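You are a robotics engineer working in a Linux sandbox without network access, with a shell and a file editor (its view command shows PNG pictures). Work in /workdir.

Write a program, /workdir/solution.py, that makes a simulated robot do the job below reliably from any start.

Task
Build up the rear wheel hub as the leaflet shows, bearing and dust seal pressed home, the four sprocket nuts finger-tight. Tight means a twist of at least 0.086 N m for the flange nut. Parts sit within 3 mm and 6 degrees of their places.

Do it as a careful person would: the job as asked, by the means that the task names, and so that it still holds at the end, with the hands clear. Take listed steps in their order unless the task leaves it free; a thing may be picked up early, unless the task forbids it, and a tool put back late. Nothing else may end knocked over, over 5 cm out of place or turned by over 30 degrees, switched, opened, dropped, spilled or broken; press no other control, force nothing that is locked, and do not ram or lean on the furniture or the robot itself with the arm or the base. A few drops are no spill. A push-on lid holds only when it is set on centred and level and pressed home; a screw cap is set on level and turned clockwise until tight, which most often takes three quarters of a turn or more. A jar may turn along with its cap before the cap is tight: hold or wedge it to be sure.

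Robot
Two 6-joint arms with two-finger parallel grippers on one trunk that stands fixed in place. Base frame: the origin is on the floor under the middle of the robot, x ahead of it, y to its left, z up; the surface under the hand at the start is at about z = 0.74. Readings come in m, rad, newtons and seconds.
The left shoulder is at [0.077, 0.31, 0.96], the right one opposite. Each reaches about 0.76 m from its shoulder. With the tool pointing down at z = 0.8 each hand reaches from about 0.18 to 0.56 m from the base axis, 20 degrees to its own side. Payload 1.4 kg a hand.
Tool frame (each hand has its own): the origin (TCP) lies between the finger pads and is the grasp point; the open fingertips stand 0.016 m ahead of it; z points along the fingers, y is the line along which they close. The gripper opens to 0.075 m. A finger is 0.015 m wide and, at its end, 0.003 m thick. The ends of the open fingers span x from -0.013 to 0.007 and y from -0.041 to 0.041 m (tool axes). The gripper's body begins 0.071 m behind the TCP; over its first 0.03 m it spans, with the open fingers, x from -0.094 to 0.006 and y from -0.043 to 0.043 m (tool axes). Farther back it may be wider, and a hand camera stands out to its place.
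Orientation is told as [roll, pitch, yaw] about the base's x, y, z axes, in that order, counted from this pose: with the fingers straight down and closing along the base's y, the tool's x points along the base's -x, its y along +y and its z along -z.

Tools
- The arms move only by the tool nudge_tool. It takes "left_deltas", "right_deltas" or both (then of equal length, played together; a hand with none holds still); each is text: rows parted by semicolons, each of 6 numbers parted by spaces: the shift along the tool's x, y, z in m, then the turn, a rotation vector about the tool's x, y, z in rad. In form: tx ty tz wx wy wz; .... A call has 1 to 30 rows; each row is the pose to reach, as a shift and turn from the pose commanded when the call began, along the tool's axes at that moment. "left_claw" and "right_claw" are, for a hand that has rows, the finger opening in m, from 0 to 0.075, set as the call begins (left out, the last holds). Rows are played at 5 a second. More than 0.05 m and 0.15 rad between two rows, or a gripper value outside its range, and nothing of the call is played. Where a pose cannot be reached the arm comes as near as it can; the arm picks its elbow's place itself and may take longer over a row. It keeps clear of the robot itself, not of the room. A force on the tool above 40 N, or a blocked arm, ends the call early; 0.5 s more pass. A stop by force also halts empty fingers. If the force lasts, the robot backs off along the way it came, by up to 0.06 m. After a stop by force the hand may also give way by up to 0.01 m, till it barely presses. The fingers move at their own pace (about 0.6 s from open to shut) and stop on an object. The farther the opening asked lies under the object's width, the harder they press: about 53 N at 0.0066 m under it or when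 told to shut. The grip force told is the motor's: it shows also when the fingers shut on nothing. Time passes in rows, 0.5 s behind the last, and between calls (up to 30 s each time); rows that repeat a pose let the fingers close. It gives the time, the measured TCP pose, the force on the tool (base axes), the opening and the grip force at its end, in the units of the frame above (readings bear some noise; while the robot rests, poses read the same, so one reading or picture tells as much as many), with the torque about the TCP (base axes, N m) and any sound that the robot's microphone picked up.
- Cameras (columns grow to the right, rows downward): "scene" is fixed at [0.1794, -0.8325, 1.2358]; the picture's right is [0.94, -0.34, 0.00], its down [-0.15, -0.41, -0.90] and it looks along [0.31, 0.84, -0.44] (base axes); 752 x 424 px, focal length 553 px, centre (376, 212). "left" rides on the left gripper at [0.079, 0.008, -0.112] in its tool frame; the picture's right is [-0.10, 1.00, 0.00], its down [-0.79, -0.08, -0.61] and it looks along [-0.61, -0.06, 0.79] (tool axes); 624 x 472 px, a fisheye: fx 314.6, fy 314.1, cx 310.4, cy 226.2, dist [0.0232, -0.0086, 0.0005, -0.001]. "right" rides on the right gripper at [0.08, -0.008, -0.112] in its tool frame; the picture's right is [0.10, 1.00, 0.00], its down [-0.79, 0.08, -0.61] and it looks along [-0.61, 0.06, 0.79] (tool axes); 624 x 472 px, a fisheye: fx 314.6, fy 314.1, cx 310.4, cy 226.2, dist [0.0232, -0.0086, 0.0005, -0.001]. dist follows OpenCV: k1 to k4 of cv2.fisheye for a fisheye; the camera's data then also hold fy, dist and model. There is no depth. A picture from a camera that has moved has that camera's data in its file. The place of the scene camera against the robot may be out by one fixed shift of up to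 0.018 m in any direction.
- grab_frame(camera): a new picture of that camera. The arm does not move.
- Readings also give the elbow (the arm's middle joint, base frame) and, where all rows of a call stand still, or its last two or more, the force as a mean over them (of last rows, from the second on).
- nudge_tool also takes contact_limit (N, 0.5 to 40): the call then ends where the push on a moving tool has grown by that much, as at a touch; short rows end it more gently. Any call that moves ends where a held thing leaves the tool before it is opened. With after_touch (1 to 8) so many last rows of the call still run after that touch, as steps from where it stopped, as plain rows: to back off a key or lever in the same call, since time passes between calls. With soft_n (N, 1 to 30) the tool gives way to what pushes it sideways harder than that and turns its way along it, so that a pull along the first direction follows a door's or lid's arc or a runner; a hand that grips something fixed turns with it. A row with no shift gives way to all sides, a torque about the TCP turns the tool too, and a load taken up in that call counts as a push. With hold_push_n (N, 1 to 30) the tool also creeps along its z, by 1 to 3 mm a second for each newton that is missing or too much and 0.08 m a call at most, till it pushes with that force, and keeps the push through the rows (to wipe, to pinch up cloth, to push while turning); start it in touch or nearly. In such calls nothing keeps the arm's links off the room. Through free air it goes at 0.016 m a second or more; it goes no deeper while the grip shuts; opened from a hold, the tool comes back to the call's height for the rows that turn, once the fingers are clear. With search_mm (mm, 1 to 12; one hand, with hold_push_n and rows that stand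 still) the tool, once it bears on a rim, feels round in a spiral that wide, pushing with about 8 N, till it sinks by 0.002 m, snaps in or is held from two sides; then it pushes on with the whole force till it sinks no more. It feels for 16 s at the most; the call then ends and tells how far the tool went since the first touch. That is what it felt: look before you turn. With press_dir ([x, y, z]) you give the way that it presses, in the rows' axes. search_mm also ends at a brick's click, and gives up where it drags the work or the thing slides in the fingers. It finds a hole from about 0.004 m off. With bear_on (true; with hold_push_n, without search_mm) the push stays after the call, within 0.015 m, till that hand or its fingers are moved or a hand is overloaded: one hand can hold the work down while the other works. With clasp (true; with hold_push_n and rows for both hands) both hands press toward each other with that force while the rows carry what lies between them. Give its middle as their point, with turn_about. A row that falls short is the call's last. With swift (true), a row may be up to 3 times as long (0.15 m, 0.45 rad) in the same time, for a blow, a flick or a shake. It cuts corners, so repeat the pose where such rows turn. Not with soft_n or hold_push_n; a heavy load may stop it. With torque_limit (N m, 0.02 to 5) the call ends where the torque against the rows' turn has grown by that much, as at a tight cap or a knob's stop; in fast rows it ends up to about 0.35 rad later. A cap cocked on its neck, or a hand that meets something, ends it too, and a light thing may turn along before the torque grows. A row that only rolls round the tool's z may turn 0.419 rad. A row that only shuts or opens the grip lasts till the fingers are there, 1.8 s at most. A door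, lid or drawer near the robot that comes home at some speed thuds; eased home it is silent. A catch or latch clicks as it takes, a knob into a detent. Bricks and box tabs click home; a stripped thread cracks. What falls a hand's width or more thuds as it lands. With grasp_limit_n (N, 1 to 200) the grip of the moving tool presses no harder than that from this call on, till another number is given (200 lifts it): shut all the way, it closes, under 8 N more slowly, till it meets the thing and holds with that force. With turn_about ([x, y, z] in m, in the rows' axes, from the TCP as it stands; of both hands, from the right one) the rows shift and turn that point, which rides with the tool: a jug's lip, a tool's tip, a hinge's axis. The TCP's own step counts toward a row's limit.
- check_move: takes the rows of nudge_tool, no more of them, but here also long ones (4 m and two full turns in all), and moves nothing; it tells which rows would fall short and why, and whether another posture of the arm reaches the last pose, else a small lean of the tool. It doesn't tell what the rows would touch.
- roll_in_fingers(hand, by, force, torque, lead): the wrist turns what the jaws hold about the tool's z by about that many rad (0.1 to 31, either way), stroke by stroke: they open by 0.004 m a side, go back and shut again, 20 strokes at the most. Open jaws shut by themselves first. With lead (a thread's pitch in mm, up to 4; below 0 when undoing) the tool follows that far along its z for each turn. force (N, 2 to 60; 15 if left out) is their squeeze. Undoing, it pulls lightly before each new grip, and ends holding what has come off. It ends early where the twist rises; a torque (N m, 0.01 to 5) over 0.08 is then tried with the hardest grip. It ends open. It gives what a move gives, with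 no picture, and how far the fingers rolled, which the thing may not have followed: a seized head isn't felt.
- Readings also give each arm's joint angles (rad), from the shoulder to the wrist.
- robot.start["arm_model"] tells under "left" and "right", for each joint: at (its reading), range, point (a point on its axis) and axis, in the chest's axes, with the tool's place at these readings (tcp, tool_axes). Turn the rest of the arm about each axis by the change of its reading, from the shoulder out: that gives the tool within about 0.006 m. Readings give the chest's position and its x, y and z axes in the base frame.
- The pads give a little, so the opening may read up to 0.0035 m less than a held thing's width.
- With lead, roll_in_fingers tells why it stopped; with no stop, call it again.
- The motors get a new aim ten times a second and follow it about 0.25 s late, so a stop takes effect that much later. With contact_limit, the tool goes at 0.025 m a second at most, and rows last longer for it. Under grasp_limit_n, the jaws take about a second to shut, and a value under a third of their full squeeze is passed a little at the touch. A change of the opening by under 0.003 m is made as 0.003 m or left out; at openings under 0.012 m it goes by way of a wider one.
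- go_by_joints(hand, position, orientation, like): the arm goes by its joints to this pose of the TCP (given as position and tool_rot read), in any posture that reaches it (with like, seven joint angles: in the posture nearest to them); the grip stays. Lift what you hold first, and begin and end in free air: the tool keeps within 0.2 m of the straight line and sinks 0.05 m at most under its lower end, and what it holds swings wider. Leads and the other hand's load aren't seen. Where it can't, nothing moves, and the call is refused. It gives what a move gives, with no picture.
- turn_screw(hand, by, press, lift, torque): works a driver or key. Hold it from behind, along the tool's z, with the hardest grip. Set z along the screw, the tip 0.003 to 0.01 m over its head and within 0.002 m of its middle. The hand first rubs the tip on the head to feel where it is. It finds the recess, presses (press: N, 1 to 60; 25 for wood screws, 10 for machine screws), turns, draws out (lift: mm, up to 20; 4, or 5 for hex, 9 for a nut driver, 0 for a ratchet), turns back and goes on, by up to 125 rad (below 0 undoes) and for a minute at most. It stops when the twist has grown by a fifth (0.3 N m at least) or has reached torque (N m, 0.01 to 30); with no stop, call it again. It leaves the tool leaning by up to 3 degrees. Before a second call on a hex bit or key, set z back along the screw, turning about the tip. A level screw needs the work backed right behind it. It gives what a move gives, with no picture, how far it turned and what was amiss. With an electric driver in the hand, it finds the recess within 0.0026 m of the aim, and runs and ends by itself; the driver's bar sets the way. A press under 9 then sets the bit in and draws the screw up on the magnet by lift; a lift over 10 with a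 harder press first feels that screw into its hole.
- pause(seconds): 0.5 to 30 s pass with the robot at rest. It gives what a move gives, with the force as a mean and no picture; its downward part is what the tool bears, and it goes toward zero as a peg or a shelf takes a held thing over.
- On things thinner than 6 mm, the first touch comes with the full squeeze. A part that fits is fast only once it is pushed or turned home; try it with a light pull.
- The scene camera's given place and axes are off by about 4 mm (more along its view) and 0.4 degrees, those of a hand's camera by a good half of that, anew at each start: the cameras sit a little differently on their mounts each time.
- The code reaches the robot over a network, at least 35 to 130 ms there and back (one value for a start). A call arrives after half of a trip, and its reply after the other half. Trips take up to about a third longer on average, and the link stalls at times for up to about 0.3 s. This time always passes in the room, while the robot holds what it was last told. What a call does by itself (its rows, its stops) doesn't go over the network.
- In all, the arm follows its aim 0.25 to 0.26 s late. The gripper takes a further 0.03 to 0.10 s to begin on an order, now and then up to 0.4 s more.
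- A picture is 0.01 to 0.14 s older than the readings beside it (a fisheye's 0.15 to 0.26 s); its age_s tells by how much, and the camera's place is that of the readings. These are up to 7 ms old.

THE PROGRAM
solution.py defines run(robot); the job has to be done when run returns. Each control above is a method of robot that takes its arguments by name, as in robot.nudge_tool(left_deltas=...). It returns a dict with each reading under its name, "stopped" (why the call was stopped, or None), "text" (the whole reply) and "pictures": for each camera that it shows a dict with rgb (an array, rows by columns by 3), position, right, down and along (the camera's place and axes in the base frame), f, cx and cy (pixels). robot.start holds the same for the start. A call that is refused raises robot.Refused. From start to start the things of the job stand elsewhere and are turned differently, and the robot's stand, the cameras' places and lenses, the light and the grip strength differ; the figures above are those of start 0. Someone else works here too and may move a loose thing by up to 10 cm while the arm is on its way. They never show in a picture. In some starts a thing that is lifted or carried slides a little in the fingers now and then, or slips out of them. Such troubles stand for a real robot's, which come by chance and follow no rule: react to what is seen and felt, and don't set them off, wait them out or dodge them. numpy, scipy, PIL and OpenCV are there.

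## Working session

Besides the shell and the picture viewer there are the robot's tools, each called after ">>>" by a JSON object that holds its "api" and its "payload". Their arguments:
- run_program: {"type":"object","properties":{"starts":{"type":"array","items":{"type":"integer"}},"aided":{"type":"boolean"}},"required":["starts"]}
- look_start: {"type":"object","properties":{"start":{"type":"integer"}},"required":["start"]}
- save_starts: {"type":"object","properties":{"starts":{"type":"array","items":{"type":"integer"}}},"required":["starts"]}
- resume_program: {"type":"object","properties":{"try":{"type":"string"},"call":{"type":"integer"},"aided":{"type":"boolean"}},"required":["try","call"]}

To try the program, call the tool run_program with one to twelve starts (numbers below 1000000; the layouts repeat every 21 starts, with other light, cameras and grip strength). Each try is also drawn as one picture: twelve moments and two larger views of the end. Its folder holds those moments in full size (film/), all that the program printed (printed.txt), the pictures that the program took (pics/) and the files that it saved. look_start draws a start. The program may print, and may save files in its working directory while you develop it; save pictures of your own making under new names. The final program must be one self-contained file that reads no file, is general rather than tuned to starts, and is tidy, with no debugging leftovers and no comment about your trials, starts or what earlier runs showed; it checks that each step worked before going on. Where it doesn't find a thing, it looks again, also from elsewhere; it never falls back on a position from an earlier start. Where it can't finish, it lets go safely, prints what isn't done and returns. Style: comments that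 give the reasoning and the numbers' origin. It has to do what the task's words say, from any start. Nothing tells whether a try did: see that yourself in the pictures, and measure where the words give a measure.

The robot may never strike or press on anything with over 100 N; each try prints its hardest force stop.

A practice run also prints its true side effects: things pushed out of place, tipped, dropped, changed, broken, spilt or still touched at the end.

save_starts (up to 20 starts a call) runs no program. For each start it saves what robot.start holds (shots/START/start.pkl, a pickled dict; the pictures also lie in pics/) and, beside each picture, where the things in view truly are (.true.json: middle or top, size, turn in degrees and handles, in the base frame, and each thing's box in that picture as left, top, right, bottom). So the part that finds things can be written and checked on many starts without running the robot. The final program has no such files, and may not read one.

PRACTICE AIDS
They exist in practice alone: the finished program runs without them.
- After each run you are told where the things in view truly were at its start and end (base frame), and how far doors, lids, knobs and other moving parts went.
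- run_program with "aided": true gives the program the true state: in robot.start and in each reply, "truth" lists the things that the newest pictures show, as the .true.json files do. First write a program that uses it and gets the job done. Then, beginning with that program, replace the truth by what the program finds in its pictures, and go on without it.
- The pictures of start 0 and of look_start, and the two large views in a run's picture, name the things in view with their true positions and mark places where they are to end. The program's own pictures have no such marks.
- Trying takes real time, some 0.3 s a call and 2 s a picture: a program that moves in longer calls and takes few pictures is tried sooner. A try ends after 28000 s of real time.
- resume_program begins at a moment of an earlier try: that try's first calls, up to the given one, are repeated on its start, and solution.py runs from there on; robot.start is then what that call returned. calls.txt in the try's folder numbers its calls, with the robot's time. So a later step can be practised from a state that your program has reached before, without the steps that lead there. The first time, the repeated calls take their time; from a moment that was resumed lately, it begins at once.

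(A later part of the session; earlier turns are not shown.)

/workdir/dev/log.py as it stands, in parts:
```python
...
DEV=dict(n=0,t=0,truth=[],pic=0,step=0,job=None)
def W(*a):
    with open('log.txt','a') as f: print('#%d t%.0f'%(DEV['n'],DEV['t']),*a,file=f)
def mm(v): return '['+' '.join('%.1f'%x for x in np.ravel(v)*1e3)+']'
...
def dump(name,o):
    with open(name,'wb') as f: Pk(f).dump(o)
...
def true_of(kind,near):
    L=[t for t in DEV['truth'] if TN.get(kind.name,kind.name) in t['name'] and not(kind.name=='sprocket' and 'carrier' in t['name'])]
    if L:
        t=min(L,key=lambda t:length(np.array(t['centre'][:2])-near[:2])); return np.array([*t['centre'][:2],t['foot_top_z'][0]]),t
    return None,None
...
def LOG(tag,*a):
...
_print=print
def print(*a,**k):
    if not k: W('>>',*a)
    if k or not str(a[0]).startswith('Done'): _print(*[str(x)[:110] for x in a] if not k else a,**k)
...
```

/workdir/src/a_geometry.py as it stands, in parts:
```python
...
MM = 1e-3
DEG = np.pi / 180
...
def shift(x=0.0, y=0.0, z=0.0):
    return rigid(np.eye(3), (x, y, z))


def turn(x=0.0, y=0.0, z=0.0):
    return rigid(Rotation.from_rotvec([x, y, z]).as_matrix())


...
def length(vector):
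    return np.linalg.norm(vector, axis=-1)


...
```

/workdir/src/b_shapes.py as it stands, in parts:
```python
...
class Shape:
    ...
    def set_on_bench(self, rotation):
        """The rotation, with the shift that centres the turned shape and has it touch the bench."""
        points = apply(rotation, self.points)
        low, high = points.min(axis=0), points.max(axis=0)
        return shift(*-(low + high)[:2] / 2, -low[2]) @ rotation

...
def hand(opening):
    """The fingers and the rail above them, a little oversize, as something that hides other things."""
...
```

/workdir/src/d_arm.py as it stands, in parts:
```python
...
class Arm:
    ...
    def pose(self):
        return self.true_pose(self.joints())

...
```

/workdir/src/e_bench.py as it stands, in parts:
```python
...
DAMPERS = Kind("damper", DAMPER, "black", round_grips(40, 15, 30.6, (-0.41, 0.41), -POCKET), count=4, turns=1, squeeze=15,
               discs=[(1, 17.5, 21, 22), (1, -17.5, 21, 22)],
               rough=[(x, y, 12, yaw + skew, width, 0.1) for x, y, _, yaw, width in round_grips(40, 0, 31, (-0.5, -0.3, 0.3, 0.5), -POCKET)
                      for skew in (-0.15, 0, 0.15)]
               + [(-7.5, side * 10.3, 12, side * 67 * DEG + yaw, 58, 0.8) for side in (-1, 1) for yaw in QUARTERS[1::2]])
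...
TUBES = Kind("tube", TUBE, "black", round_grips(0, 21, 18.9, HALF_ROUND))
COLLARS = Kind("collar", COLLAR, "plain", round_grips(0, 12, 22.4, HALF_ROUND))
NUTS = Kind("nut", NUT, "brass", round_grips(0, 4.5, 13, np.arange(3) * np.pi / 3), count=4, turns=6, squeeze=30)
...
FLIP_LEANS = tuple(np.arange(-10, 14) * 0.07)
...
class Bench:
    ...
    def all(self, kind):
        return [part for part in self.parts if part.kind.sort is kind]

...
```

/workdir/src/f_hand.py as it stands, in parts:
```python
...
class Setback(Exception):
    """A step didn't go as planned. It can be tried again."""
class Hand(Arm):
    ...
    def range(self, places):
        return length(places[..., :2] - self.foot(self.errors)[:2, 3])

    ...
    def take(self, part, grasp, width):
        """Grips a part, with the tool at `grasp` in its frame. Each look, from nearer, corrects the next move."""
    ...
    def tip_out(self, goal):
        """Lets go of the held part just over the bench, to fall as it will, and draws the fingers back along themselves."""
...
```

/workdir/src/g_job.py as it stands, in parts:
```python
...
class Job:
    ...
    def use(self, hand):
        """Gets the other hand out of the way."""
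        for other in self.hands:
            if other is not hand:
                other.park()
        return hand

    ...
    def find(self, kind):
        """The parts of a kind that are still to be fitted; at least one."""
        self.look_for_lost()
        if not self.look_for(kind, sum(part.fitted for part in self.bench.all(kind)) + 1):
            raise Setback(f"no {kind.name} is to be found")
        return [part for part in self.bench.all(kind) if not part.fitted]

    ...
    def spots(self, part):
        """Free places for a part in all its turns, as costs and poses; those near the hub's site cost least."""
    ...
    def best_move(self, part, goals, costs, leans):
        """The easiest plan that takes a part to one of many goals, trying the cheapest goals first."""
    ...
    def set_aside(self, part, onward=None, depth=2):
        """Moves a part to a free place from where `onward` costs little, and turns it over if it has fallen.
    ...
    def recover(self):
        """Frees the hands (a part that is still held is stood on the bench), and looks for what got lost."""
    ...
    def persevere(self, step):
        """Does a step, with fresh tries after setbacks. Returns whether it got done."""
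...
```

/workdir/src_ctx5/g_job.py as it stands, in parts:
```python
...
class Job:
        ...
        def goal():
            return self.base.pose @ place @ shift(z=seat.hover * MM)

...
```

```bash
cd /workdir; sed -n 331,620p src/g_job.py; cat dev/log.py dev/mk.sh
```

```text
        def onward(part, starts):
            return self.plans(hands, part, starts, np.concatenate([self.base.pose @ place @ hover @ spins for place in places]), leans=leans)

        for _ in range(7):
            loose = self.find(kind)
            plan = min((onward(part, part.pose[None])[0] for part in loose if part.kind is kind), key=lambda plan: plan.cost, default=None)
            if plan and plan.cost < 1.0:
                LOG("fetch", plan)
                goal = inverse(self.base.pose) @ plan.goal
                self.visit(plan.hand, goal @ plan.grasp, SHUT)
                plan.hand.take(plan.part, plan.grasp, plan.width)
                return plan.hand, goal @ inverse(hover)
            self.set_aside(min(loose, key=lambda part: length(part.pose[:2, 3] - self.site)), onward)
        raise Setback(f"no way to bring the {kind.name}")

    def gauge(self, hand, place, pixels=5, view=None):
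        """From one view: the held part's shift and turn from its place."""
        view = view or hand.look()
        held = hand.see_held(view, *self.bench.around(self.base.pose))
        base = self.see_base(view, pixels, (hand.part.shape, held.pose))
        miss = offset(np.eye(4), inverse(self.base.pose @ place) @ held.pose)
        LOG("gauge", miss, held, base, view, hand)
        return miss

    def land(self, hand, place, height, low):
        """Lets the held part down from one height over its place to another, and has it bear lightly on what it meets."""
        hand.creep(shift(z=low - height) @ hand.pose())
        hand.bear(2.5)
        return self.gauge(hand, place)

    def touch_off(self, hand, place):
        """A picture gives a small part's direction well and its range poorly. Resting it on the rim, whose height is known, mends that."""
        seat = SEATS[hand.part.kind]
        hand.arrive(self.base.pose @ place @ shift(z=(seat.rim + HOVER + 2) * MM) @ inverse(hand.grip) @ shift(y=seat.aside * MM))
        miss = self.land(hand, place, self.gauge(hand, place)[2], (seat.rim - 3) * MM)
        excess, ray = miss[2] - seat.rim * MM, hand.grip[:3, 3] - hand.mount()[:3, 3]
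        LOG("touch", excess / MM)
        if abs(excess) < 5 * MM and abs(length(miss[:2]) - seat.aside * MM) < 3.5 * MM:
            hand.grip = shift(*ray * excess / -(hand.pose()[2, :3] @ ray)) @ hand.grip

    def line_up(self, hand, place):
        """Brings the held part over a place. Friction scatters the arrivals by a millimetre, so it takes a few."""
        kind = hand.part.kind
        hover, keyed = (SEATS[kind].rim + HOVER) * MM, kind.turns and kind is not NUTS
        for tolerance in np.array([0.6, 0.7, 0.8, 1.0, 1.2, 1.5, 2, 3]) * MM:
            hand.arrive(self.base.pose @ place @ shift(z=hover) @ inverse(hand.grip))
            miss = self.gauge(hand, place)
            if length(miss[:2]) + keyed * abs(miss[5]) * 0.02 < tolerance and abs(miss[2] - hover) < 4 * MM:
                return miss
        raise Setback(f"the {kind.name} doesn't line up")

    def put_in(self, hand, place):
        """Lets the held part down into its place, and lets go of it once it is seen to have gone in."""
        kind, seat = hand.part.kind, SEATS[hand.part.kind]
        for each in self.hands:
            each.snapped = False
        self.gauge(hand, place, 25, hand.carry_over(self.base.pose @ place @ shift(z=(seat.rim + HOVER) * MM)))
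        if seat.aside:
            self.touch_off(hand, place)
        drift = np.zeros(2)
        for dither in DITHER:
            target = place @ shift(*dither - drift)
            above = self.line_up(hand, target)
            below = self.land(hand, target, above[2], seat.low * MM)
            if below[2] < seat.inside * MM and length(below[:2] + dither - drift) < 4 * MM:
                part = hand.let_go(self.base.pose @ place @ shift(z=seat.home * MM))
                part.fitted, self.pending = True, (part, place)
                return hand.rise()
            # The soft arm slips sideways as it lands, and does so alike the next time.
            drift += 0.7 * (np.clip(below[:2] - above[:2], -2.5 * MM, 2.5 * MM) - drift)
        raise Setback(f"the {kind.name} doesn't go in")

    # -- getting parts home

    def height_of(self, view):
        """How far above home the part that was last put in sits; None, if it doesn't show."""
        part, place = self.pending
        home, others = self.base.pose @ place @ shift(z=SEATS[part.kind].home * MM), self.bench.around(part.pose, part)
        yaws, doubt = (NUTS.yaws(), spread(0.4, 2, 1.5, 10)) if part.kind is NUTS else ([0], spread(0.4, 2, 1.5, 1))
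        fits = [view.fit(part.shape, home @ upright((0, 0, lift * MM), yaw), doubt, others)
                for lift in np.arange(0, SEATS[part.kind].rim - SEATS[part.kind].home + 2, 2.5) for yaw in yaws]
        fit = max(fits, key=lambda fit: fit.match)
        height = (inverse(home) @ fit.pose)[2, 3]
        LOG("height", part, height, fit, view)
        if fit.match > DOUBTFUL:
            part.pose = fit.pose
            return height
        return None

    def check(self, hand, pose):
        """The height of the part that was last put in, seen from above this pose of the tool; if need be from other sides."""
        for roll in (0, 0.7, -0.7):
            if roll == 0 or hand.slack(self.base.pose @ shift(z=0.03) @ pose @ turn(z=roll)) > 0.05:
                height = self.height_of(self.visit(hand, pose @ turn(z=roll), SHUT))
                if height is not None:
                    return height
        (part, _), self.pending = self.pending, None
        self.bench.lose(part)
        raise Setback(f"the {part.kind.name} isn't in its place")

    def pressing(self, top, opening, spins):
        """The hand and the pose of its tool, in the base's frame, that set the fingertips most upright on this point of it."""
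        poses = np.array([top @ spin @ tool_pose((0, 0, 0), 0, lean) @ shift(z=-TIPS) for lean in LEANS[:7] for spin in spins])
        costs = np.array([hand.effort(shift(z=0.02) @ self.base.pose @ poses, opening, 0.015, *self.fitted()) + 3 * length(poses[:, :2, 2])
                          + 0.3 * hand.parked() for hand in self.hands])
        if np.isinf(costs.min()):
            raise Setback("no way to press")
        side, best = np.unravel_index(costs.argmin(), costs.shape)
        return self.hands[side], poses[best]

    def press(self, hand, pose, opening, forces):
        """Presses with the tool at this pose on the base, harder and harder until it snaps. Returns how far above it the tool stays."""
        hand.travel(shift(z=0.015) @ self.base.pose @ pose, opening, rest=0)
        hand.arrive(shift(z=8 * MM) @ self.base.pose @ pose)
        hand.creep(shift(z=-2 * MM) @ self.base.pose @ pose)
        for force in forces:
            stop = hand.bear(force)
            LOG("press", force, hand.snapped, offset(self.base.pose @ pose, hand.pose()))
            if stop or hand.snapped:
                break
        hand.bear(2)
        view = hand.look()
        self.see_base(view, 10)
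        height = apply(inverse(self.base.pose) @ view.tool, (0, 0, TIPS))[2] - apply(pose, (0, 0, TIPS))[2]
        LOG("tips", height / MM)
        hand.bear(0)
        hand.rise()
        return height

    def seat(self, kind, places):
        """Puts a part of this kind into one of these places, and sees that it is home."""
        if not self.pending:
            self.put_in(*self.fetch(kind, places, self.hands, LEANS[:{SPROCKETS: 10, SEALS: 4}.get(kind, 6)]))
        part, place = self.pending
        opening, forces = PRESSES[kind]
        top = place @ shift(z=SEATS[kind].home * MM + part.shape.height)
        hand, pose = self.pressing(top, opening, ALL_TURNS[::12] if kind is DAMPERS else ALL_TURNS)
        for attempt in range(4):
            if kind is DAMPERS:
                # Black in a dark pocket shows its height poorly, and it often hangs on a rib: it is pushed down and felt for.
                self.visit(hand, pose, SHUT)
                home = self.press(hand, pose, opening, np.multiply(forces, 1 + attempt / 2)) < 2.5 * MM
            else:
                # A push fit stands only 1 mm proud before it is pressed: its snap tells, or else the hardest push.
                height = self.check(hand, pose)
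                home = height < 3 * MM and (kind not in (BEARINGS, SEALS) or attempt > 1 or any(each.snapped for each in self.hands))
                if not home and attempt < 3:
                    self.press(hand, shift(z=height) @ pose, opening, forces)
            if home:
                self.pending = None
                return part
        part.fitted, part.level, self.pending = False, part.pose[2, 3], None
        raise Setback(f"the {kind.name} doesn't sit right, and has to come out again")

    def fit_damper(self):
        filled = [part.pose[:2, 3] for part in self.bench.all(DAMPERS) if part.fitted]
        self.seat(DAMPERS, [place for place in POCKETS if all(length((self.base.pose @ place)[:2, 3] - at) > 0.02 for at in filled)])

    def fit_carrier(self):
        self.base = self.seat(CARRIERS, [np.eye(4)])
        self.base.level = TABLE + SEATS[CARRIERS].home * MM

    def fit_sprocket(self):
        self.seat(SPROCKETS, [np.eye(4)])
        self.base.shape = CROWN

    def fit_nut(self, stud):
        """Sets a nut on a stud and runs it down, a third of a turn a stroke."""
        hand, at, home = self.nearest_hand(self.site), (self.base.pose @ stud)[:3, 3], SEATS[NUTS].home * MM
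        # A stroke is centred on the middle of the wrist's roll. There the arm reaches least far, and may need a little lean.
        ahead = heading(at - SHOULDERS[hand.side])
        lean = next((lean for lean in LEANS[:3] if hand.slack(tool_pose(at + 0.075 * UP, ahead, lean)) > 0.1), LEANS[3])
        start = stud @ turn(z=ahead + STROKE / 2 - yaw_of(self.base.pose))
        if not self.pending:
            self.fetch(NUTS, [stud], [hand], (lean,))
            self.put_in(hand, start @ turn(z=-heading(-inverse(hand.grip)[:3, 0])))
        grasp = tool_pose((0, 0, home + 5.5 * MM), 0, lean) @ shift(z=-TIPS)

        def swept(share):
            """The tool's pose when so much of a stroke is done."""
            return self.base.pose @ start @ upright((0, 0, max(height - share * PITCH / 3, 0)), -share * STROKE) @ grasp

        height = self.check(hand, start @ grasp)
        hand.travel(shift(z=0.02) @ swept(0), NUT_CLAW, rest=0)
        hand.arrive(swept(0))
        trim = np.zeros(3)
        for count in range(1, 31):
            tight = self.twist(hand, swept)
            if not 9.5 * MM < hand.opening() < 18 * MM:
                raise Setback("the fingers miss the nut")
            if tight:
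                hand.move([hand.aim] * 4, NUT_CLAW)
                hand.rise()
                if self.check(hand, start @ grasp) > 3.5 * MM:
                    raise Setback("the nut is tight before it is down")
                self.pending = None
                return
            height -= PITCH / 3
            back = [hand.solve(shift(*trim * min(2 - 2 * share, 1)) @ swept(share)) for share in np.r_[np.linspace(1, 0, 17)[1:], 0]]
            hand.move([hand.aim] * 2 + hand.through(back, 0.02), NUT_CLAW)
            # Friction and sag leave the way back some millimetres short, alike each time.
            trim = np.clip(trim + 0.5 * offset(hand.pose(), swept(0))[:3], -5 * MM, 5 * MM)
            LOG("stroke", count, height, offset(swept(0), hand.pose()))
            if count % 3 == 0:
                view = hand.look()
                self.see_base(view, 15)
                height = self.height_of(view) or height
        raise Setback("the nut doesn't run down")

    @staticmethod
    def twist(hand, swept):
        """One stroke with the fingers shut. Returns whether the nut has become tight."""
        shares = np.r_[np.linspace(0, 1, 17)[1:], 1]
        path = [hand.aim] * 3 + hand.through([hand.solve(swept(share)) for share in shares], 0.02)
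        while hand.play(path, 0, torque_limit=0.15):
            # The roll joint gives 0.1 rad per N m and has 0.1 N m of friction: a lag of 0.033 rad is a twist of over 0.2 N m.
            here = hand.pose()
            for angle in np.arange(1, 13) * 0.025:
                hand.move([hand.solve(here @ turn(z=angle))] * 2, 0)
                LOG("lag", angle, (hand.aim - hand.joints())[5], hand.readings[hand.side + "_wrist_torque"][2])
                if (hand.aim - hand.joints())[5] > 0.033:
                    return True
            done = offset(hand.pose(), swept(0))[5] / STROKE
            path = hand.through([hand.solve(swept(share)) for share in shares if share > done], 0.02)
        return False

    # -- carrying on after setbacks

    def recover(self):
        """Frees the hands (a part that is still held is stood on the bench), and looks for what got lost."""
        for hand in self.hands:
            part = hand.part
            if part and (abs(hand.opening() - hand.width) > 5 * MM or part.kind is HUBS):
                self.bench.lose(hand.let_go(hand.pose() @ hand.grip))
            elif part:
                hand.rise()
                costs, goals = self.spots(part)
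                hand.set_down(goals[(costs + hand.effort(goals @ inverse(hand.grip), hand.width + 0.01, 0.02)).argmin()])
            elif hand.readings[hand.side + "_grip_force"] > 3:
                hand.play([hand.aim] * 4, hand.opening() + GAP, grasp_limit_n=200)
            hand.rise()
        self.look_for_lost()

    def persevere(self, step):
        """Does a step, with fresh tries after setbacks. Returns whether it got done."""
        for _ in range(7):
            try:
                self.recover()
                step()
                return True
            except (Setback, self.refusal) as setback:
                print("Setback:", setback)
        return False

    def withdraw(self):
        for hand in self.hands:
            hand.park()

    def steps(self):
        """The leaflet's steps, in its order."""
        centre = [np.eye(4)]
        return ([("finding the parts", self.get_bearings), ("drawing the hub near", self.draw_hub_near),
                 ("distance tube", lambda: self.seat(TUBES, centre)), ("bearing", lambda: self.seat(BEARINGS, centre))]
                + [(f"damper {number}", self.fit_damper) for number in (1, 2, 3, 4)]
                + [("carrier", self.fit_carrier), ("sprocket", self.fit_sprocket)]
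                + [(f"nut {number}", functools.partial(self.fit_nut, stud)) for number, stud in enumerate(CROSSWISE, 1)]
                + [("dust seal", lambda: self.seat(SEALS, centre)), ("collar", lambda: self.seat(COLLARS, centre))])


def run(robot):
    job = Job(robot)
    left = job.steps()
    while left and job.persevere(left[0][1]):
        print("Done:", left.pop(0)[0])
    job.persevere(job.withdraw)
    print("Not done: " + ", ".join(name for name, _ in left) if left else "The hub is built up.")


# ---- development logger (never part of the final program)
import pickle, os, traceback, io
np.set_printoptions(precision=3,suppress=True,linewidth=200)
DEV=dict(n=0,t=0,truth=[],pic=0,step=0,job=None)
def W(*a):
    with open('log.txt','a') as f: print('#%d t%.0f'%(DEV['n'],DEV['t']),*a,file=f)
def mm(v): return '['+' '.join('%.1f'%x for x in np.ravel(v)*1e3)+']'
def six(v): return '['+' '.join('%.1f'%x for x in v*([1e3]*3+[57.3]*3))+']'
def extra(r): return ' | '.join(l for l in r['text'].split('\n') if not l.startswith(('time','left_','right_','chest','stops so far')) and 'joints allow' not in l and l)
class Spy:
    def __init__(s,robot): s.robot=robot; s.start=robot.start; s.Refused=robot.Refused
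    def __getattr__(s,k):
        def f(**a):
            try: r=getattr(s.robot,k)(**a)
            except s.Refused as e: W('REFUSED',k,e); raise
            DEV['n']+=1; DEV['t']=r.get('time',DEV['t'])
            if k=='grab_frame': DEV['truth']=r.get('truth') or []
            elif extra(r) and 'go_by' not in k: W('  said:',extra(r)[:200])
            return r
        return f
def draw(view,items,name=None,half=None,size=400):
    pts=[]
    for shape,pose,*o in items:
        e=view.seen_edges(shape,pose,o[0] if o else ())
        if len(e)==0: continue
        _,px,n,_=view.trace(e,pose); m,c=view.nearest_edges(px,n,2); pts.append(np.c_[px,(abs(m)<.6)&(c>.5)])
    pts=np.vstack(pts) if pts else np.array([[312,230,0.]])
    c=(pts[:,:2].max(0)+pts[:,:2].min(0))/2; hw=half or max(45,np.ptp(pts[:,:2],axis=0).max()/2+15); sc=size/2/hw
    M=np.array([[sc,0,size/2-c[0]*sc],[0,sc,size/2-c[1]*sc]]); im=cv2.warpAffine(view.rgb[...,::-1].copy(),M,(size,size),flags=cv2.INTER_CUBIC)
    for u in pts: cv2.circle(im,tuple(int(v) for v in (u[:2]@M[:,:2].T+M[:,2])*16),14,(0,255,0) if u[2] else (0,0,255),-1,cv2.LINE_AA,4)
    if name:
        os.makedirs('d',exist_ok=True); cv2.putText(im,name,(3,14),0,.5,(0,255,255),1); cv2.imwrite('d/'+name+'.jpg',im,[1,88])
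    return im
class Pk(pickle.Pickler):
    def persistent_id(s,o):
        if isinstance(o,Spy): return 'robot'
        if isinstance(o,(Kind,Shape)):
            for k,v in globals().items():
                if v is o: return k
            for K in KINDS:
                for i,P in enumerate(K.postures):
                    if o is P or o is P.shape: return 'KINDS[%d].postures[%d]'%(KINDS.index(K),i)+('' if o is P else '.shape')
        if isinstance(o,type) and o.__name__=='Refused': return 'refused'
        if isinstance(o,type) and globals().get(o.__name__) is o and o.__name__ in('Job','Hand','Bench','Part','View','Fit','Arm','Calibration'): return o.__name__
def dump(name,o):
    with open(name,'wb') as f: Pk(f).dump(o)
def load(name,robot=None):
    class U(pickle.Unpickler):
        def persistent_load(s,k): return robot if k=='robot' else getattr(robot,'Refused',None) if k=='refused' else eval(k)
    return U(open(name,'rb')).load()
def keep(tag,view,**o):
    os.makedirs('k',exist_ok=True); v=View.__new__(View); v.__dict__={k:x for k,x in view.__dict__.items() if k not in('image','grain','colours','past_hand','arm')}
    dump('k/%04d_%s.pkl'%(DEV['n'],tag),dict(view=v,truth=DEV['truth'],**o))
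TN=dict(sprocket='chain')
def true_of(kind,near):
    L=[t for t in DEV['truth'] if TN.get(kind.name,kind.name) in t['name'] and not(kind.name=='sprocket' and 'carrier' in t['name'])]
    if L:
        t=min(L,key=lambda t:length(np.array(t['centre'][:2])-near[:2])); return np.array([*t['centre'][:2],t['foot_top_z'][0]]),t
    return None,None
def true_rel(part_kind,pose):
    J=DEV['job']; b,_=true_of(J.base.kind,J.base.pose[:3,3])
    if b is None: return ''
    p,t=true_of(part_kind,pose[:3,3]+b-J.base.pose[:3,3])
    return '' if p is None else 'TRUE-est %s h%.0f'%(mm((p-b)-(pose[:3,3]-J.base.pose[:3,3])),1e3*np.ptp(t['foot_top_z']))
def LOG(tag,*a):
    J=DEV['job']; name='%04d_%s'%(DEV['n'],tag)
    if tag in('ferry','drag','fetch','flip'):
        p=a[0]; W(tag,p.part.kind.name,p.hand.side,'lean %.2f cost %.2f'%(np.arccos(min(1,-p.grasp[2,2])),p.cost),mm(p.part.pose[:2,3]),'->',mm(p.goal[:2,3]))
    elif tag=='gauge':
        rel,held,base,view,hand=a; W(tag,six(rel),'m %.2f %.2f'%(held.match,base.match),'w%.1f'%(hand.opening()*1e3),true_rel(hand.part.kind,held.pose))
        draw(view,[(hand.part.shape,held.pose,J.bench.around(J.base.pose)),(J.base.shape,J.base.pose,J.bench.around(J.base.pose,J.base)+[(hand.part.shape,held.pose)])],name); keep(tag,view,held=hand.part,fit=held,parts=J.bench.parts,base=J.base)
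    elif tag=='height':
        part,h,fit,view=a; W(tag,part.kind.name,'%.1f tilt %.1f m %.2f'%(h*1e3,tilt_of(inverse(J.base.pose)@fit.pose)/DEG,fit.match),true_rel(part.kind,fit.pose))
        draw(view,[(part.shape,fit.pose,J.bench.around(part.pose,part))],name); keep(tag,view,part=part,parts=J.bench.parts,base=J.base)
    elif tag=='identify':
        views,kinds,guess,fits,ev=a
        if len(kinds)>1 and max(f.match for f in fits.ravel())>.5:
            p,t=true_of(kinds[0],guess[:3,3]); W(tag,kinds[0].name,mm(guess[:2,3]),'->',np.argmax(ev),np.round(ev),[[round(float(f.match),2) for f in e] for e in fits],'TRUE',t and (mm(p-guess[:3,3]),t.get('tilt')))
            best=fits[np.argmax(ev)]; v=J.bench.best_views(views,kinds[0],guess)[0]; draw(v,[(kinds[np.argmax(ev)].shape,best[0].pose)],name+'%d'%(guess[1,3]*1e3)); keep(tag+'%d'%(guess[1,3]*1e3),v,guess=guess,sort=kinds[0],parts=J.bench.parts)
    elif tag=='base':
        view,fit,others,held=a; d=offset(J.base.pose,fit.pose)
        if fit.match<.5 or (not held and (length(d[:3])>.004 or abs(d[5])>.02)): W('  base m %.2f'%fit.match,six(d)); draw(view,[(J.base.shape,fit.pose,others)],name); keep(tag,view,parts=J.bench.parts,base=J.base,others=others)
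    elif tag=='sight':
        part,view,m,old=a; (m<.6 or length(offset(old,part.pose)[:3])>.0025) and W(tag,part.kind.name,'m %.2f moved'%m,six(offset(old,part.pose)),'z %.1f'%(1e3*(part.pose[2,3]-TABLE))); draw(view,[(part.shape,part.pose)],name)
    elif tag=='grip':
        hand,view,fit,grasp=a; W(tag,'w%.1f m %.2f'%(hand.opening()*1e3,fit.match),'off',six(offset(np.eye(4),grasp@hand.grip))); draw(view,[(hand.part.shape,fit.pose)],name)
    elif tag=='arrive':
        h,P=a
        with open('arrive.txt','a') as f: _print(DEV['n'],int(h.side=='left'),h.part.kind.weight if h.part else 0,h.arrivals,*np.r_[P[:3,3],offset(h.pose(),P),h.trim].round(5),file=f)
    elif tag=='held':
        hand,view,fit,guess=a
        if length(offset(guess,fit.pose)[:3])>.001 or fit.match<.55: W('  held m %.2f slid'%fit.match,six(offset(guess,fit.pose))); draw(view,[(hand.part.shape,fit.pose)],name)
    elif tag in('circle','press','stroke','miss'): W(tag,*[six(x) if isinstance(x,np.ndarray) else '%.4g'%x if isinstance(x,float) else x for x in a])
    else: W(tag,*['%.4g'%x if isinstance(x,float) else x for x in a])
def upgrade(job):
    fresh=Job(job.hands[0].robot)
    for o,f in [(job,fresh),(job.bench,fresh.bench),*zip(job.hands,fresh.hands)]:
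        for k,v in f.__dict__.items(): o.__dict__.setdefault(k,v)
_print=print
def print(*a,**k):
    if not k: W('>>',*a)
    if k or not str(a[0]).startswith('Done'): _print(*[str(x)[:110] for x in a] if not k else a,**k)
def run(robot):
    R=Spy(robot); cfg=eval(open('/workdir/dev/cfg.txt').read())
    if cfg.get('resume'):
        S=load(cfg['resume'],R); job=S['job']; DEV.update(n=S['n'],step=S['step']); job.refusal=R.Refused; upgrade(job); exec(cfg.get('fix',''))
    else: job=Job(R)
    DEV['job']=job; left=[s for s in job.steps()[DEV['step']:cfg.get('until')] if s[0] not in cfg.get('skip',())]
    try:
        while left and job.persevere(left[0][1]):
            print('Done:',left.pop(0)[0]); DEV['step']+=1
            r=job.hands[0].readings; r.pop('pictures',None); dump('ck%02d.pkl'%DEV['step'],dict(job=job,n=DEV['n'],step=DEV['step'])); W('CHECKPOINT',DEV['step'])
        job.persevere(job.withdraw)
    except Exception: _print(traceback.format_exc()[-700:]); W(traceback.format_exc())
    print('Not done: '+left[0][0] if left else 'ALL DONE','t=%.0f'%DEV['t'])
_run=run
def run(robot):
    cfg=eval(open('/workdir/dev/cfg.txt').read())
    if not cfg.get('exp'): return _run(robot)
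    R=Spy(robot)
    if cfg.get('resume'): S=load(cfg['resume'],R); job=S['job']; DEV.update(n=S['n'],step=S['step']); job.refusal=R.Refused; upgrade(job)
    else: job=Job(R)
    DEV['job']=job; g=dict(globals(),job=job,R=R); exec(open('/workdir/dev/'+cfg['exp']).read(),g)
#!/bin/bash
# dev build: mk.sh "{'until':3}"   final build: mk.sh final
cd /workdir
if [ "$1" = final ]; then cat src/[a-z]_*.py | grep -v '^ *LOG(' > solution.py; else echo "${1:-dict()}" > dev/cfg.txt; cat src/[a-z]_*.py dev/log.py > solution.py; fi
python -m py_compile solution.py
```

```bash
cd /workdir; cat dev/y2.py; cat dev/ed.py; grep -n "damper\|slip" runs/035_start10/log.txt | grep -v "find\|gauge" | head -50 | cut -c1-170
```

```text
job.persevere(job.get_bearings); B=job.bench
job.site=job.base.pose[:2,3].copy(); job.base.fitted=True
def ck(tag):
    job.hands[0].readings.pop('pictures',None); dump('ck%s.pkl'%tag,dict(job=job,n=DEV['n'],step=DEV['step'])); W('CHECKPOINT',tag)
DEV['step']=1; ck('01')
def tilts(): return [(t['name'][-8:],t['centre'],t['tilt']) for t in DEV['truth'] if t['tilt']>8]
lifts=0; slips=0; skip=[]
for rnd in range(3):
  for part in sorted([p for p in B.parts if p is not job.base],key=lambda p:min(h.range(p.pose[:2,3]) for h in job.hands)):
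    if lifts>=18 or part not in B.parts or part in skip or part.kind is SPROCKETS: continue
    plan,=job.plans(job.hands,part,part.pose[None],part.pose[None],leans=LEANS[:7])
    if not plan.hand: continue
    h=plan.hand; home=levelled(part.pose,TABLE); t0=None
    try:
        job.use(h).take(part,plan.grasp,plan.width); lifts+=1; t0=DEV['t']; W('LIFT',lifts,part.kind.name)
        mid=shift(*(np.r_[job.site,0]-home[:3,3]*[1,1,0])*.4)@home
        h.see_held(h.carry_over(mid)); W('  truth held',[(t['centre'],t['tilt']) for t in DEV['truth'] if t['foot_top_z'][0]>.77 and t['foot_top_z'][0]<.9],mm((h.pose()@h.grip)[:3,3]))
        h.set_down(home)
    except (Setback,R.Refused) as e:
        print('Setback',lifts,str(e)[:50],'dt %.1f'%(DEV['t']-(t0 or DEV['t'])),'rise %.0f'%(1e3*((h.pose()@h.grip)[2,3]-TABLE)) if h.part else '')
        slipped=h.part is not None and 'slipped' in str(e)
        if slipped: ck('s%d'%slips); slips+=1
        try:
            job.recover()
            if slipped:
                h.look_at((*h.pose()[:2,3],TABLE)); print('  tilted',tilts()); job.find(part.kind,part.kind.count) if 0 else None
        except (Setback,R.Refused) as e: print('again',e); break
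        skip.append(part)
print('lifts',lifts,'slips',slips)
job.persevere(job.withdraw)
def sub(f,a,b):
    import glob
    f=glob.glob('/workdir/src/'+f+'_*.py')[0] if len(f)==1 else f
    s=open(f).read(); assert s.count(a)==1,(f,a[:70],s.count(a)); open(f,'w').write(s.replace(a,b))
def between(f,a,b,new):
    import glob
    f=glob.glob('/workdir/src/'+f+'_*.py')[0] if len(f)==1 else f
    s=open(f).read(); assert s.count(a)==1,(f,a[:70],s.count(a)); i=s.index(a); j=s.index(b,i+1) if b else len(s); open(f,'w').write(s[:i]+new+s[j:])
33:#79 t170 >> Setback: the bearing slipped out of the fingers
171:#637 t927 fetch damper left lean 0.00 cost 0.15 [361.7 322.9] -> [350.0 -83.8]
172:#644 t944 sight damper m 0.84 moved [-1.2 -1.9 1.1 0.0 0.0 0.3] z 1.1
173:#646 t946 sight damper m 0.79 moved [-0.6 -1.2 2.3 0.0 0.0 -0.2] z 2.3
174:#648 t949 sight damper m 0.73 moved [-0.0 0.7 2.7 0.0 0.0 0.2] z 2.7
183:#674 t989 >> Done: damper 1
185:#675 t990 fetch damper left lean 0.00 cost 0.14 [551.0 219.2] -> [392.6 -51.6]
186:#682 t999 sight damper m 0.81 moved [-1.9 1.9 -0.1 0.0 0.0 -0.2] z -0.1
205:#733 t1067 >> Done: damper 2
207:#734 t1068 fetch damper left lean 0.35 cost 0.53 [498.9 118.1] -> [424.2 -94.7]
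208:#741 t1080 sight damper m 0.81 moved [1.8 3.9 -0.5 0.0 0.0 -0.4] z -0.5
221:#780 t1139 >> Done: damper 3
223:#781 t1140 ferry damper left lean 0.70 cost 1.67 [658.9 272.4] -> [440.0 260.0]
224:#790 t1157 sight damper m 0.70 moved [-0.3 -0.2 2.5 0.0 0.0 0.2] z 2.5
226:#792 t1159 sight damper m 0.69 moved [-1.1 0.7 2.3 0.0 0.0 1.7] z 2.3
229:#803 t1178 fetch damper left lean 0.28 cost 0.42 [443.4 258.7] -> [381.3 -127.8]
230:#809 t1189 sight damper m 0.80 moved [-1.5 -3.2 0.6 0.0 0.0 1.8] z 0.6
235:#817 t1200 >> Setback: the damper slipped out of the fingers
238:#823 t1208 ferry damper left lean 0.00 cost 0.70 [381.7 223.8] -> [400.0 260.0]
242:#841 t1238 fetch damper left lean 0.28 cost 0.39 [400.8 260.6] -> [381.3 -126.0]
243:#848 t1250 sight damper m 0.67 moved [2.5 2.4 1.6 0.0 0.0 2.0] z 1.6
245:#852 t1255 sight damper m 0.59 moved [-0.1 0.3 2.8 0.0 0.0 -0.1] z 2.8
269:#926 t1356 >> Done: damper 4
381:#1169 t1697 >> Setback: the carrier slipped out of the fingers
387:#1187 t1723 >> Setback: the carrier slipped out of the fingers
```

```bash
cd /workdir; cat > dev/y3.py <<'EOF'
job.persevere(job.get_bearings); B=job.bench
job.site=job.base.pose[:2,3].copy(); job.base.fitted=True
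S=int(os.getcwd().split('start')[-1])
def ck(tag):
    job.hands[0].readings.pop('pictures',None); dump('ck%s.pkl'%tag,dict(job=job,n=DEV['n'],step=DEV['step'])); W('CHECKPOINT',tag)
DEV['step']=1; ck('01')
def tt(kind,at):
    p,t=true_of(kind,at); return t and (t['tilt'],mm(p-at*[1,1,0]))
def topple(kind,rots):
    for part in sorted(job.find(kind),key=lambda p:min(h.range(p.pose[:2,3]) for h in job.hands))[:2]:
        if part.kind is not kind: continue
        costs,goals=job.spots(part)
        flips=[kind.shape.set_on_bench(turn(*np.multiply(r,DEG))) for r in rots]
        plan=job.best_move(part,np.concatenate([shift(z=2*MM)@goals@f for f in flips]),np.tile(costs,len(flips)),FLIP_LEANS)
        if plan:
            LOG('flip',plan); job.use(plan.hand).take(part,plan.grasp,plan.width); plan.hand.tip_out(plan.goal); return plan.goal[:3,3]
    raise Setback('cannot topple '+kind.name)
def trial(kind,rots):
    out=[]
    try:
        job.recover(); at=topple(kind,rots)
    except (Setback,R.Refused) as e: print(kind.name,'topple:',e); return
    for n in range(6):
        try:
            job.recover()
            fallen=[p for p in B.all(kind) if p.kind is not kind]
            near=min(B.all(kind),key=lambda p:length(p.pose[:2,3]-at[:2]),default=None)
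            part=fallen[0] if fallen else near
            out.append('n%d/%d p%s T%s'%(len(B.all(kind)),kind.count,part and kind.postures.index(part.kind),(tt(kind,part.pose[:3,3] if part else at) or ['?'])[0]))
            W('STATE',kind.name,out[-1]); ck('%s%d'%(kind.name[0],n))
            if not fallen: break
            job.set_aside(part); at=B.lost[-1][1].tolist()+[0] if B.lost else at; at=np.array(at)
        except (Setback,R.Refused) as e: out.append('!'+str(e)[:30]); W('>> Setback',e)
    _print(kind.name,'; '.join(out))
T={'d':(DAMPERS,[118*np.array([s*np.cos(.5),c*np.sin(.5),0]) for s in(-1,1) for c in(-1,1)]),
   's':(DAMPERS,[(0,s*80,0) for s in(-1,1)]),'e':(DAMPERS,[75*np.array([s*np.cos(.41),c*np.sin(.41),0]) for s in(-1,1) for c in(-1,1)]),
   'n':(NUTS,[(85,0,0),(-85,0,0),(0,85,0)]),'N':(NUTS,[(118,0,0),(0,118,0)]),'t':(TUBES,[(0,70,0)]),'c':(COLLARS,[(0,80,0)])}
for key in ['dnt','Ndc','tdN','cne','dNt','ndc'][S%6]:
    try: trial(*T[key])
    except Exception: _print(traceback.format_exc()[-500:]); break
job.persevere(job.withdraw)
EOF
dev/mk.sh "dict(exp='y3.py')"
```

```text
(no output)
```

>>> {"api": "run_program", "payload": {"starts": [6,7,8,9,16,17], "aided": true}}

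```text
start 6: the program ran to its end; ended at 314 s after 149 calls; force stops 0; side effects: none; picture: runs/036_start6/film.png
truly, at the start (base frame, m): rear wheel hub middle [0.583, -0.114, 0.771], turned -94.0 degrees; black distance tube middle [0.366, -0.111, 0.757], turned 47.0 degrees; rubber damper middle [0.45, -0.005, 0.751], turned -163.0 degrees; rubber damper middle [0.428, 0.191, 0.751], turned -27.0 degrees; rubber damper middle [0.565, 0.26, 0.751], turned -85.0 degrees; rubber damper middle [0.668, 0.102, 0.751], turned -152.0 degrees; sprocket carrier middle [0.414, -0.286, 0.761], turned -80.0 degrees; chain sprocket middle [0.653, -0.325, 0.752], turned -70.0 degrees; silver axle collar middle [0.578, 0.096, 0.751], turned -24.0 degrees; wheel bearing middle [0.404, -0.175, 0.746], turned 101.0 degrees; green dust seal middle [0.548, -0.311, 0.744], turned -120.0 degrees; flange nut middle [0.482, -0.427, 0.746], turned -109.0 degrees; flange nut middle [0.402, -0.561, 0.746], turned 136.0 degrees; flange nut middle [0.657, -0.467, 0.746], turned -170.0 degrees; flange nut middle [0.434, -0.389, 0.746], turned 2.0 degrees
truly, at the end (base frame, m): rear wheel hub middle [0.583, -0.114, 0.771], turned -94.0 degrees; black distance tube middle [0.482, -0.532, 0.757], turned 24.0 degrees; rubber damper middle [0.45, -0.005, 0.751], turned -163.0 degrees; rubber damper middle [0.428, 0.191, 0.751], turned -27.0 degrees; rubber damper middle [0.565, 0.26, 0.751], turned -85.0 degrees; rubber damper middle [0.668, 0.102, 0.751], turned -152.0 degrees; sprocket carrier middle [0.414, -0.286, 0.761], turned -80.0 degrees; chain sprocket middle [0.653, -0.325, 0.752], turned -70.0 degrees; silver axle collar middle [0.578,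 0.096, 0.751], turned -24.0 degrees; wheel bearing middle [0.404, -0.175, 0.746], turned 101.0 degrees; green dust seal middle [0.548, -0.311, 0.744], turned -120.0 degrees; flange nut middle [0.482, -0.427, 0.746], turned -109.0 degrees; flange nut middle [0.402, -0.561, 0.746], turned 136.0 degrees; flange nut middle [0.657, -0.467, 0.746], turned -170.0 degrees; flange nut middle [0.42, -0.479, 0.746], turned -5.0 degrees
damper topple: cannot topple damper
nut n4/4 p1 T95; n4/4 p0 T0
tube n1/1 p1 T90; n1/1 p0 T0

start 7: the program ran to its end; ended at 153 s after 58 calls; force stops 0; side effects: none; picture: runs/036_start7/film.png
truly, at the start (base frame, m): rear wheel hub middle [0.456, 0.002, 0.771], turned -49.0 degrees; black distance tube middle [0.651, 0.215, 0.757], turned 11.0 degrees; rubber damper middle [0.426, 0.172, 0.751], turned -13.0 degrees; rubber damper middle [0.524, 0.166, 0.751], turned -96.0 degrees; rubber damper middle [0.413, 0.34, 0.751], turned -56.0 degrees; rubber damper middle [0.53, 0.293, 0.751], turned 18.0 degrees; sprocket carrier middle [0.419, -0.186, 0.761], turned -91.0 degrees; chain sprocket middle [0.601, -0.226, 0.752], turned -74.0 degrees; silver axle collar middle [0.341, 0.247, 0.751], turned 116.0 degrees; wheel bearing middle [0.344, 0.165, 0.746], turned 66.0 degrees; green dust seal middle [0.638, -0.009, 0.744], turned 171.0 degrees; flange nut middle [0.309, -0.195, 0.746], turned -132.0 degrees; flange nut middle [0.489, -0.392, 0.746], turned 112.0 degrees; flange nut middle [0.669, -0.371, 0.746], turned 69.0 degrees; flange nut middle [0.491, -0.345, 0.746], turned -158.0 degrees
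truly, at the end (base frame, m): rear wheel hub middle [0.456, 0.002, 0.771], turned -49.0 degrees; black distance tube middle [0.651, 0.215, 0.757], turned 11.0 degrees; rubber damper middle [0.426, 0.172, 0.751], turned -13.0 degrees; rubber damper middle [0.524, 0.166, 0.751], turned -96.0 degrees; rubber damper middle [0.413, 0.34, 0.751], turned -56.0 degrees; rubber damper middle [0.53, 0.293, 0.751], turned 18.0 degrees; sprocket carrier middle [0.419, -0.186, 0.761], turned -91.0 degrees; chain sprocket middle [0.601, -0.226, 0.752], turned -74.0 degrees; silver axle collar middle [0.341, 0.247, 0.751], turned 116.0 degrees; wheel bearing middle [0.344, 0.165, 0.746], turned 66.0 degrees; green dust seal middle [0.638, -0.009, 0.744], turned 171.0 degrees; flange nut middle [0.309, -0.195, 0.746], turned -132.0 degrees; flange nut middle [0.489, -0.392, 0.746], turned 112.0 degrees; flange nut middle [0.669, -0.371, 0.746], turned 69.0 degrees; flange nut middle [0.491, -0.345, 0.746], turned -158.0 degrees
nut topple: cannot topple nut
damper topple: cannot topple damper
collar topple: cannot topple collar

start 8: the program ran to its end; ended at 285 s after 172 calls; force stops 0; side effects: none; picture: runs/036_start8/film.png
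truly, at the start (base frame, m): rear wheel hub middle [0.408, 0.049, 0.771], turned 76.0 degrees; black distance tube middle [0.423, 0.186, 0.757], turned 95.0 degrees; rubber damper middle [0.599, 0.015, 0.751], turned 154.0 degrees; rubber damper middle [0.515, 0.297, 0.751], turned -38.0 degrees; rubber damper middle [0.401, 0.263, 0.751], turned -138.0 degrees; rubber damper middle [0.432, 0.401, 0.751], turned 84.0 degrees; sprocket carrier middle [0.405, -0.147, 0.761], turned -116.0 degrees; chain sprocket middle [0.607, -0.18, 0.752], turned -76.0 degrees; silver axle collar middle [0.609, 0.217, 0.751], turned -43.0 degrees; wheel bearing middle [0.339, 0.361, 0.746], turned 94.0 degrees; green dust seal middle [0.559, 0.115, 0.744], turned -140.0 degrees; flange nut middle [0.581, -0.308, 0.746], turned 69.0 degrees; flange nut middle [0.337, -0.383, 0.746], turned 22.0 degrees; flange nut middle [0.529, 0.031, 0.746], turned -83.0 degrees; flange nut middle [0.515, -0.316, 0.746], turned -1.0 degrees
truly, at the end (base frame, m): rear wheel hub middle [0.408, 0.049, 0.771], turned 76.0 degrees; black distance tube middle [0.488, 0.206, 0.749], turned 174.0 degrees; rubber damper middle [0.599, 0.015, 0.751], turned 154.0 degrees; rubber damper middle [0.518, 0.294, 0.751], turned -34.0 degrees; rubber damper middle [0.401, 0.263, 0.751], turned -138.0 degrees; rubber damper middle [0.432, 0.401, 0.751], turned 84.0 degrees; sprocket carrier middle [0.405, -0.147, 0.761], turned -116.0 degrees; chain sprocket middle [0.607, -0.18, 0.752], turned -76.0 degrees; silver axle collar middle [0.609, 0.217, 0.751], turned -43.0 degrees; wheel bearing middle [0.339, 0.361, 0.746], turned 94.0 degrees; green dust seal middle [0.559, 0.115, 0.744], turned -140.0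 degrees; flange nut middle [0.581, -0.308, 0.746], turned 69.0 degrees; flange nut middle [0.337, -0.383, 0.746], turned 22.0 degrees; flange nut middle [0.529, 0.031, 0.746], turned -83.0 degrees; flange nut middle [0.515, -0.316, 0.746], turned -1.0 degrees
tube n1/1 p1 T90; !the fingers don't get round th; n1/1 p1 T90; !the fingers don't get round th; n1/1 p1 T90; !the fingers don't get round th; n1/1 p1 T90; !the fingers don't get round th; n1/1 p1 T90; !the fingers don't get round th; n1/1 p1 T90; !the fingers don't get round th
damper topple: cannot topple damper
nut topple: cannot topple nut

start 9: the program ran to its end; ended at 340 s after 164 calls; force stops 0; side effects: none; picture: runs/036_start9/film.png
truly, at the start (base frame, m): rear wheel hub middle [0.492, 0.044, 0.771], turned -77.0 degrees; black distance tube middle [0.5, 0.329, 0.757], turned -3.0 degrees; rubber damper middle [0.413, 0.34, 0.751], turned -30.0 degrees; rubber damper middle [0.511, 0.264, 0.751], turned 13.0 degrees; rubber damper middle [0.304, 0.1, 0.751], turned -17.0 degrees; rubber damper middle [0.589, 0.341, 0.751], turned -16.0 degrees; sprocket carrier middle [0.369, -0.232, 0.761], turned -2.0 degrees; chain sprocket middle [0.576, -0.163, 0.752], turned -71.0 degrees; silver axle collar middle [0.592, 0.162, 0.751], turned -18.0 degrees; wheel bearing middle [0.425, 0.22, 0.746], turned 38.0 degrees; green dust seal middle [0.632, 0.039, 0.744], turned 80.0 degrees; flange nut middle [0.352, -0.023, 0.746], turned 39.0 degrees; flange nut middle [0.493, -0.35, 0.746], turned 142.0 degrees; flange nut middle [0.393, -0.336, 0.746], turned -130.0 degrees; flange nut middle [0.413, -0.119, 0.746], turned -59.0 degrees
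truly, at the end (base frame, m): rear wheel hub middle [0.433, 0.109, 0.771], turned -78.0 degrees; black distance tube middle [0.5, 0.329, 0.757], turned -3.0 degrees; rubber damper middle [0.413, 0.34, 0.751], turned -30.0 degrees; rubber damper middle [0.511, 0.264, 0.751], turned 13.0 degrees; rubber damper middle [0.379, 0.55, 0.763], turned 142.0 degrees; rubber damper middle [0.589, 0.341, 0.751], turned -16.0 degrees; sprocket carrier middle [0.369, -0.232, 0.761], turned -2.0 degrees; chain sprocket middle [0.576, -0.163, 0.752], turned -71.0 degrees; silver axle collar middle [0.592, 0.162, 0.751], turned -18.0 degrees; wheel bearing middle [0.425, 0.22, 0.746], turned 38.0 degrees; green dust seal middle [0.632, 0.039, 0.744], turned 80.0 degrees; flange nut middle [0.352, -0.023, 0.746], turned 39.0 degrees; flange nut middle [0.493, -0.35, 0.746], turned 142.0 degrees; flange nut middle [0.443, 0.492, 0.746], turned -180.0 degrees; flange nut middle [0.413, -0.119, 0.746], turned -59.0 degrees
collar topple: the fingers don't get round the collar
nut n4/4 p1 T101; n4/4 p0 T0
damper n3/4 p0 T0

start 16: the program ran to its end; ended at 246 s after 104 calls; force stops 0; side effects: none; picture: runs/036_start16/film.png
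truly, at the start (base frame, m): rear wheel hub middle [0.425, 0.011, 0.771], turned 167.0 degrees; black distance tube middle [0.333, 0.17, 0.757], turned -62.0 degrees; rubber damper middle [0.462, 0.2, 0.751], turned -113.0 degrees; rubber damper middle [0.698, 0.247, 0.751], turned -103.0 degrees; rubber damper middle [0.593, -0.018, 0.751], turned -162.0 degrees; rubber damper middle [0.573, 0.345, 0.751], turned -156.0 degrees; sprocket carrier middle [0.434, -0.245, 0.761], turned -90.0 degrees; chain sprocket middle [0.603, -0.275, 0.752], turned -70.0 degrees; silver axle collar middle [0.556, 0.232, 0.751], turned 3.0 degrees; wheel bearing middle [0.6, -0.132, 0.746], turned 169.0 degrees; green dust seal middle [0.568, 0.079, 0.744], turned -123.0 degrees; flange nut middle [0.33, -0.29, 0.746], turned -71.0 degrees; flange nut middle [0.406, -0.119, 0.746], turned 124.0 degrees; flange nut middle [0.502, -0.103, 0.746], turned 50.0 degrees; flange nut middle [0.469, -0.419, 0.746], turned 34.0 degrees
truly, at the end (base frame, m): 
damper topple: cannot topple damper
nut topple: cannot topple nut
tube n1/1 p1 T90; n1/1 p0 T?

start 17: the program ran to its end; ended at 237 s after 111 calls; force stops 0; side effects: none; picture: runs/036_start17/film.png
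truly, at the start (base frame, m): rear wheel hub middle [0.529, -0.029, 0.771], turned -94.0 degrees; black distance tube middle [0.352, 0.038, 0.757], turned 138.0 degrees; rubber damper middle [0.403, 0.332, 0.751], turned -169.0 degrees; rubber damper middle [0.488, 0.417, 0.751], turned 47.0 degrees; rubber damper middle [0.559, 0.128, 0.751], turned 177.0 degrees; rubber damper middle [0.455, 0.169, 0.751], turned 90.0 degrees; sprocket carrier middle [0.385, -0.195, 0.761], turned -84.0 degrees; chain sprocket middle [0.598, -0.228, 0.752], turned -73.0 degrees; silver axle collar middle [0.341, 0.1, 0.751], turned -39.0 degrees; wheel bearing middle [0.623, 0.349, 0.746], turned 123.0 degrees; green dust seal middle [0.511, 0.278, 0.744], turned 65.0 degrees; flange nut middle [0.633, -0.385, 0.746], turned 48.0 degrees; flange nut middle [0.368, -0.074, 0.746], turned -75.0 degrees; flange nut middle [0.441, -0.347, 0.746], turned -116.0 degrees; flange nut middle [0.406, -0.419, 0.746], turned -163.0 degrees
truly, at the end (base frame, m): rear wheel hub middle [0.529, -0.029, 0.771], turned -94.0 degrees; black distance tube middle [0.352, 0.038, 0.757], turned 138.0 degrees; rubber damper middle [0.403, 0.332, 0.751], turned -169.0 degrees; rubber damper middle [0.488, 0.417, 0.751], turned 47.0 degrees; rubber damper middle [0.559, 0.128, 0.751], turned 177.0 degrees; rubber damper middle [0.455, 0.169, 0.751], turned 90.0 degrees; sprocket carrier middle [0.385, -0.195, 0.761], turned -84.0 degrees; chain sprocket middle [0.598, -0.228, 0.752], turned -73.0 degrees; silver axle collar middle [0.363, 0.236, 0.751], turned 150.0 degrees; wheel bearing middle [0.623, 0.349, 0.746], turned 123.0 degrees; green dust seal middle [0.511, 0.278, 0.744], turned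 65.0 degrees; flange nut middle [0.633, -0.385, 0.746], turned 48.0 degrees; flange nut middle [0.368, -0.074, 0.746], turned -75.0 degrees; flange nut middle [0.406, -0.419, 0.746], turned -163.0 degrees
nut topple: the nut isn't where it was
damper topple: cannot topple damper
                 ~~~~~~~~~~~~~~~~~~~^^^^^^
  File "solution.py", line 1196, in rake
    edge = points[abs(points[:, 1]) < 7 * MM, 0].max() + 4 * MM
           ~~~~~~~~~~~~~~~~~~~~~~~~~~~~~~~~~~~~~~~~~^^
    return umr_maximum(a, axis, None, out, keepdims, initial, where)
ValueError: zero-size array to reduction operation maximum which has no identity
```

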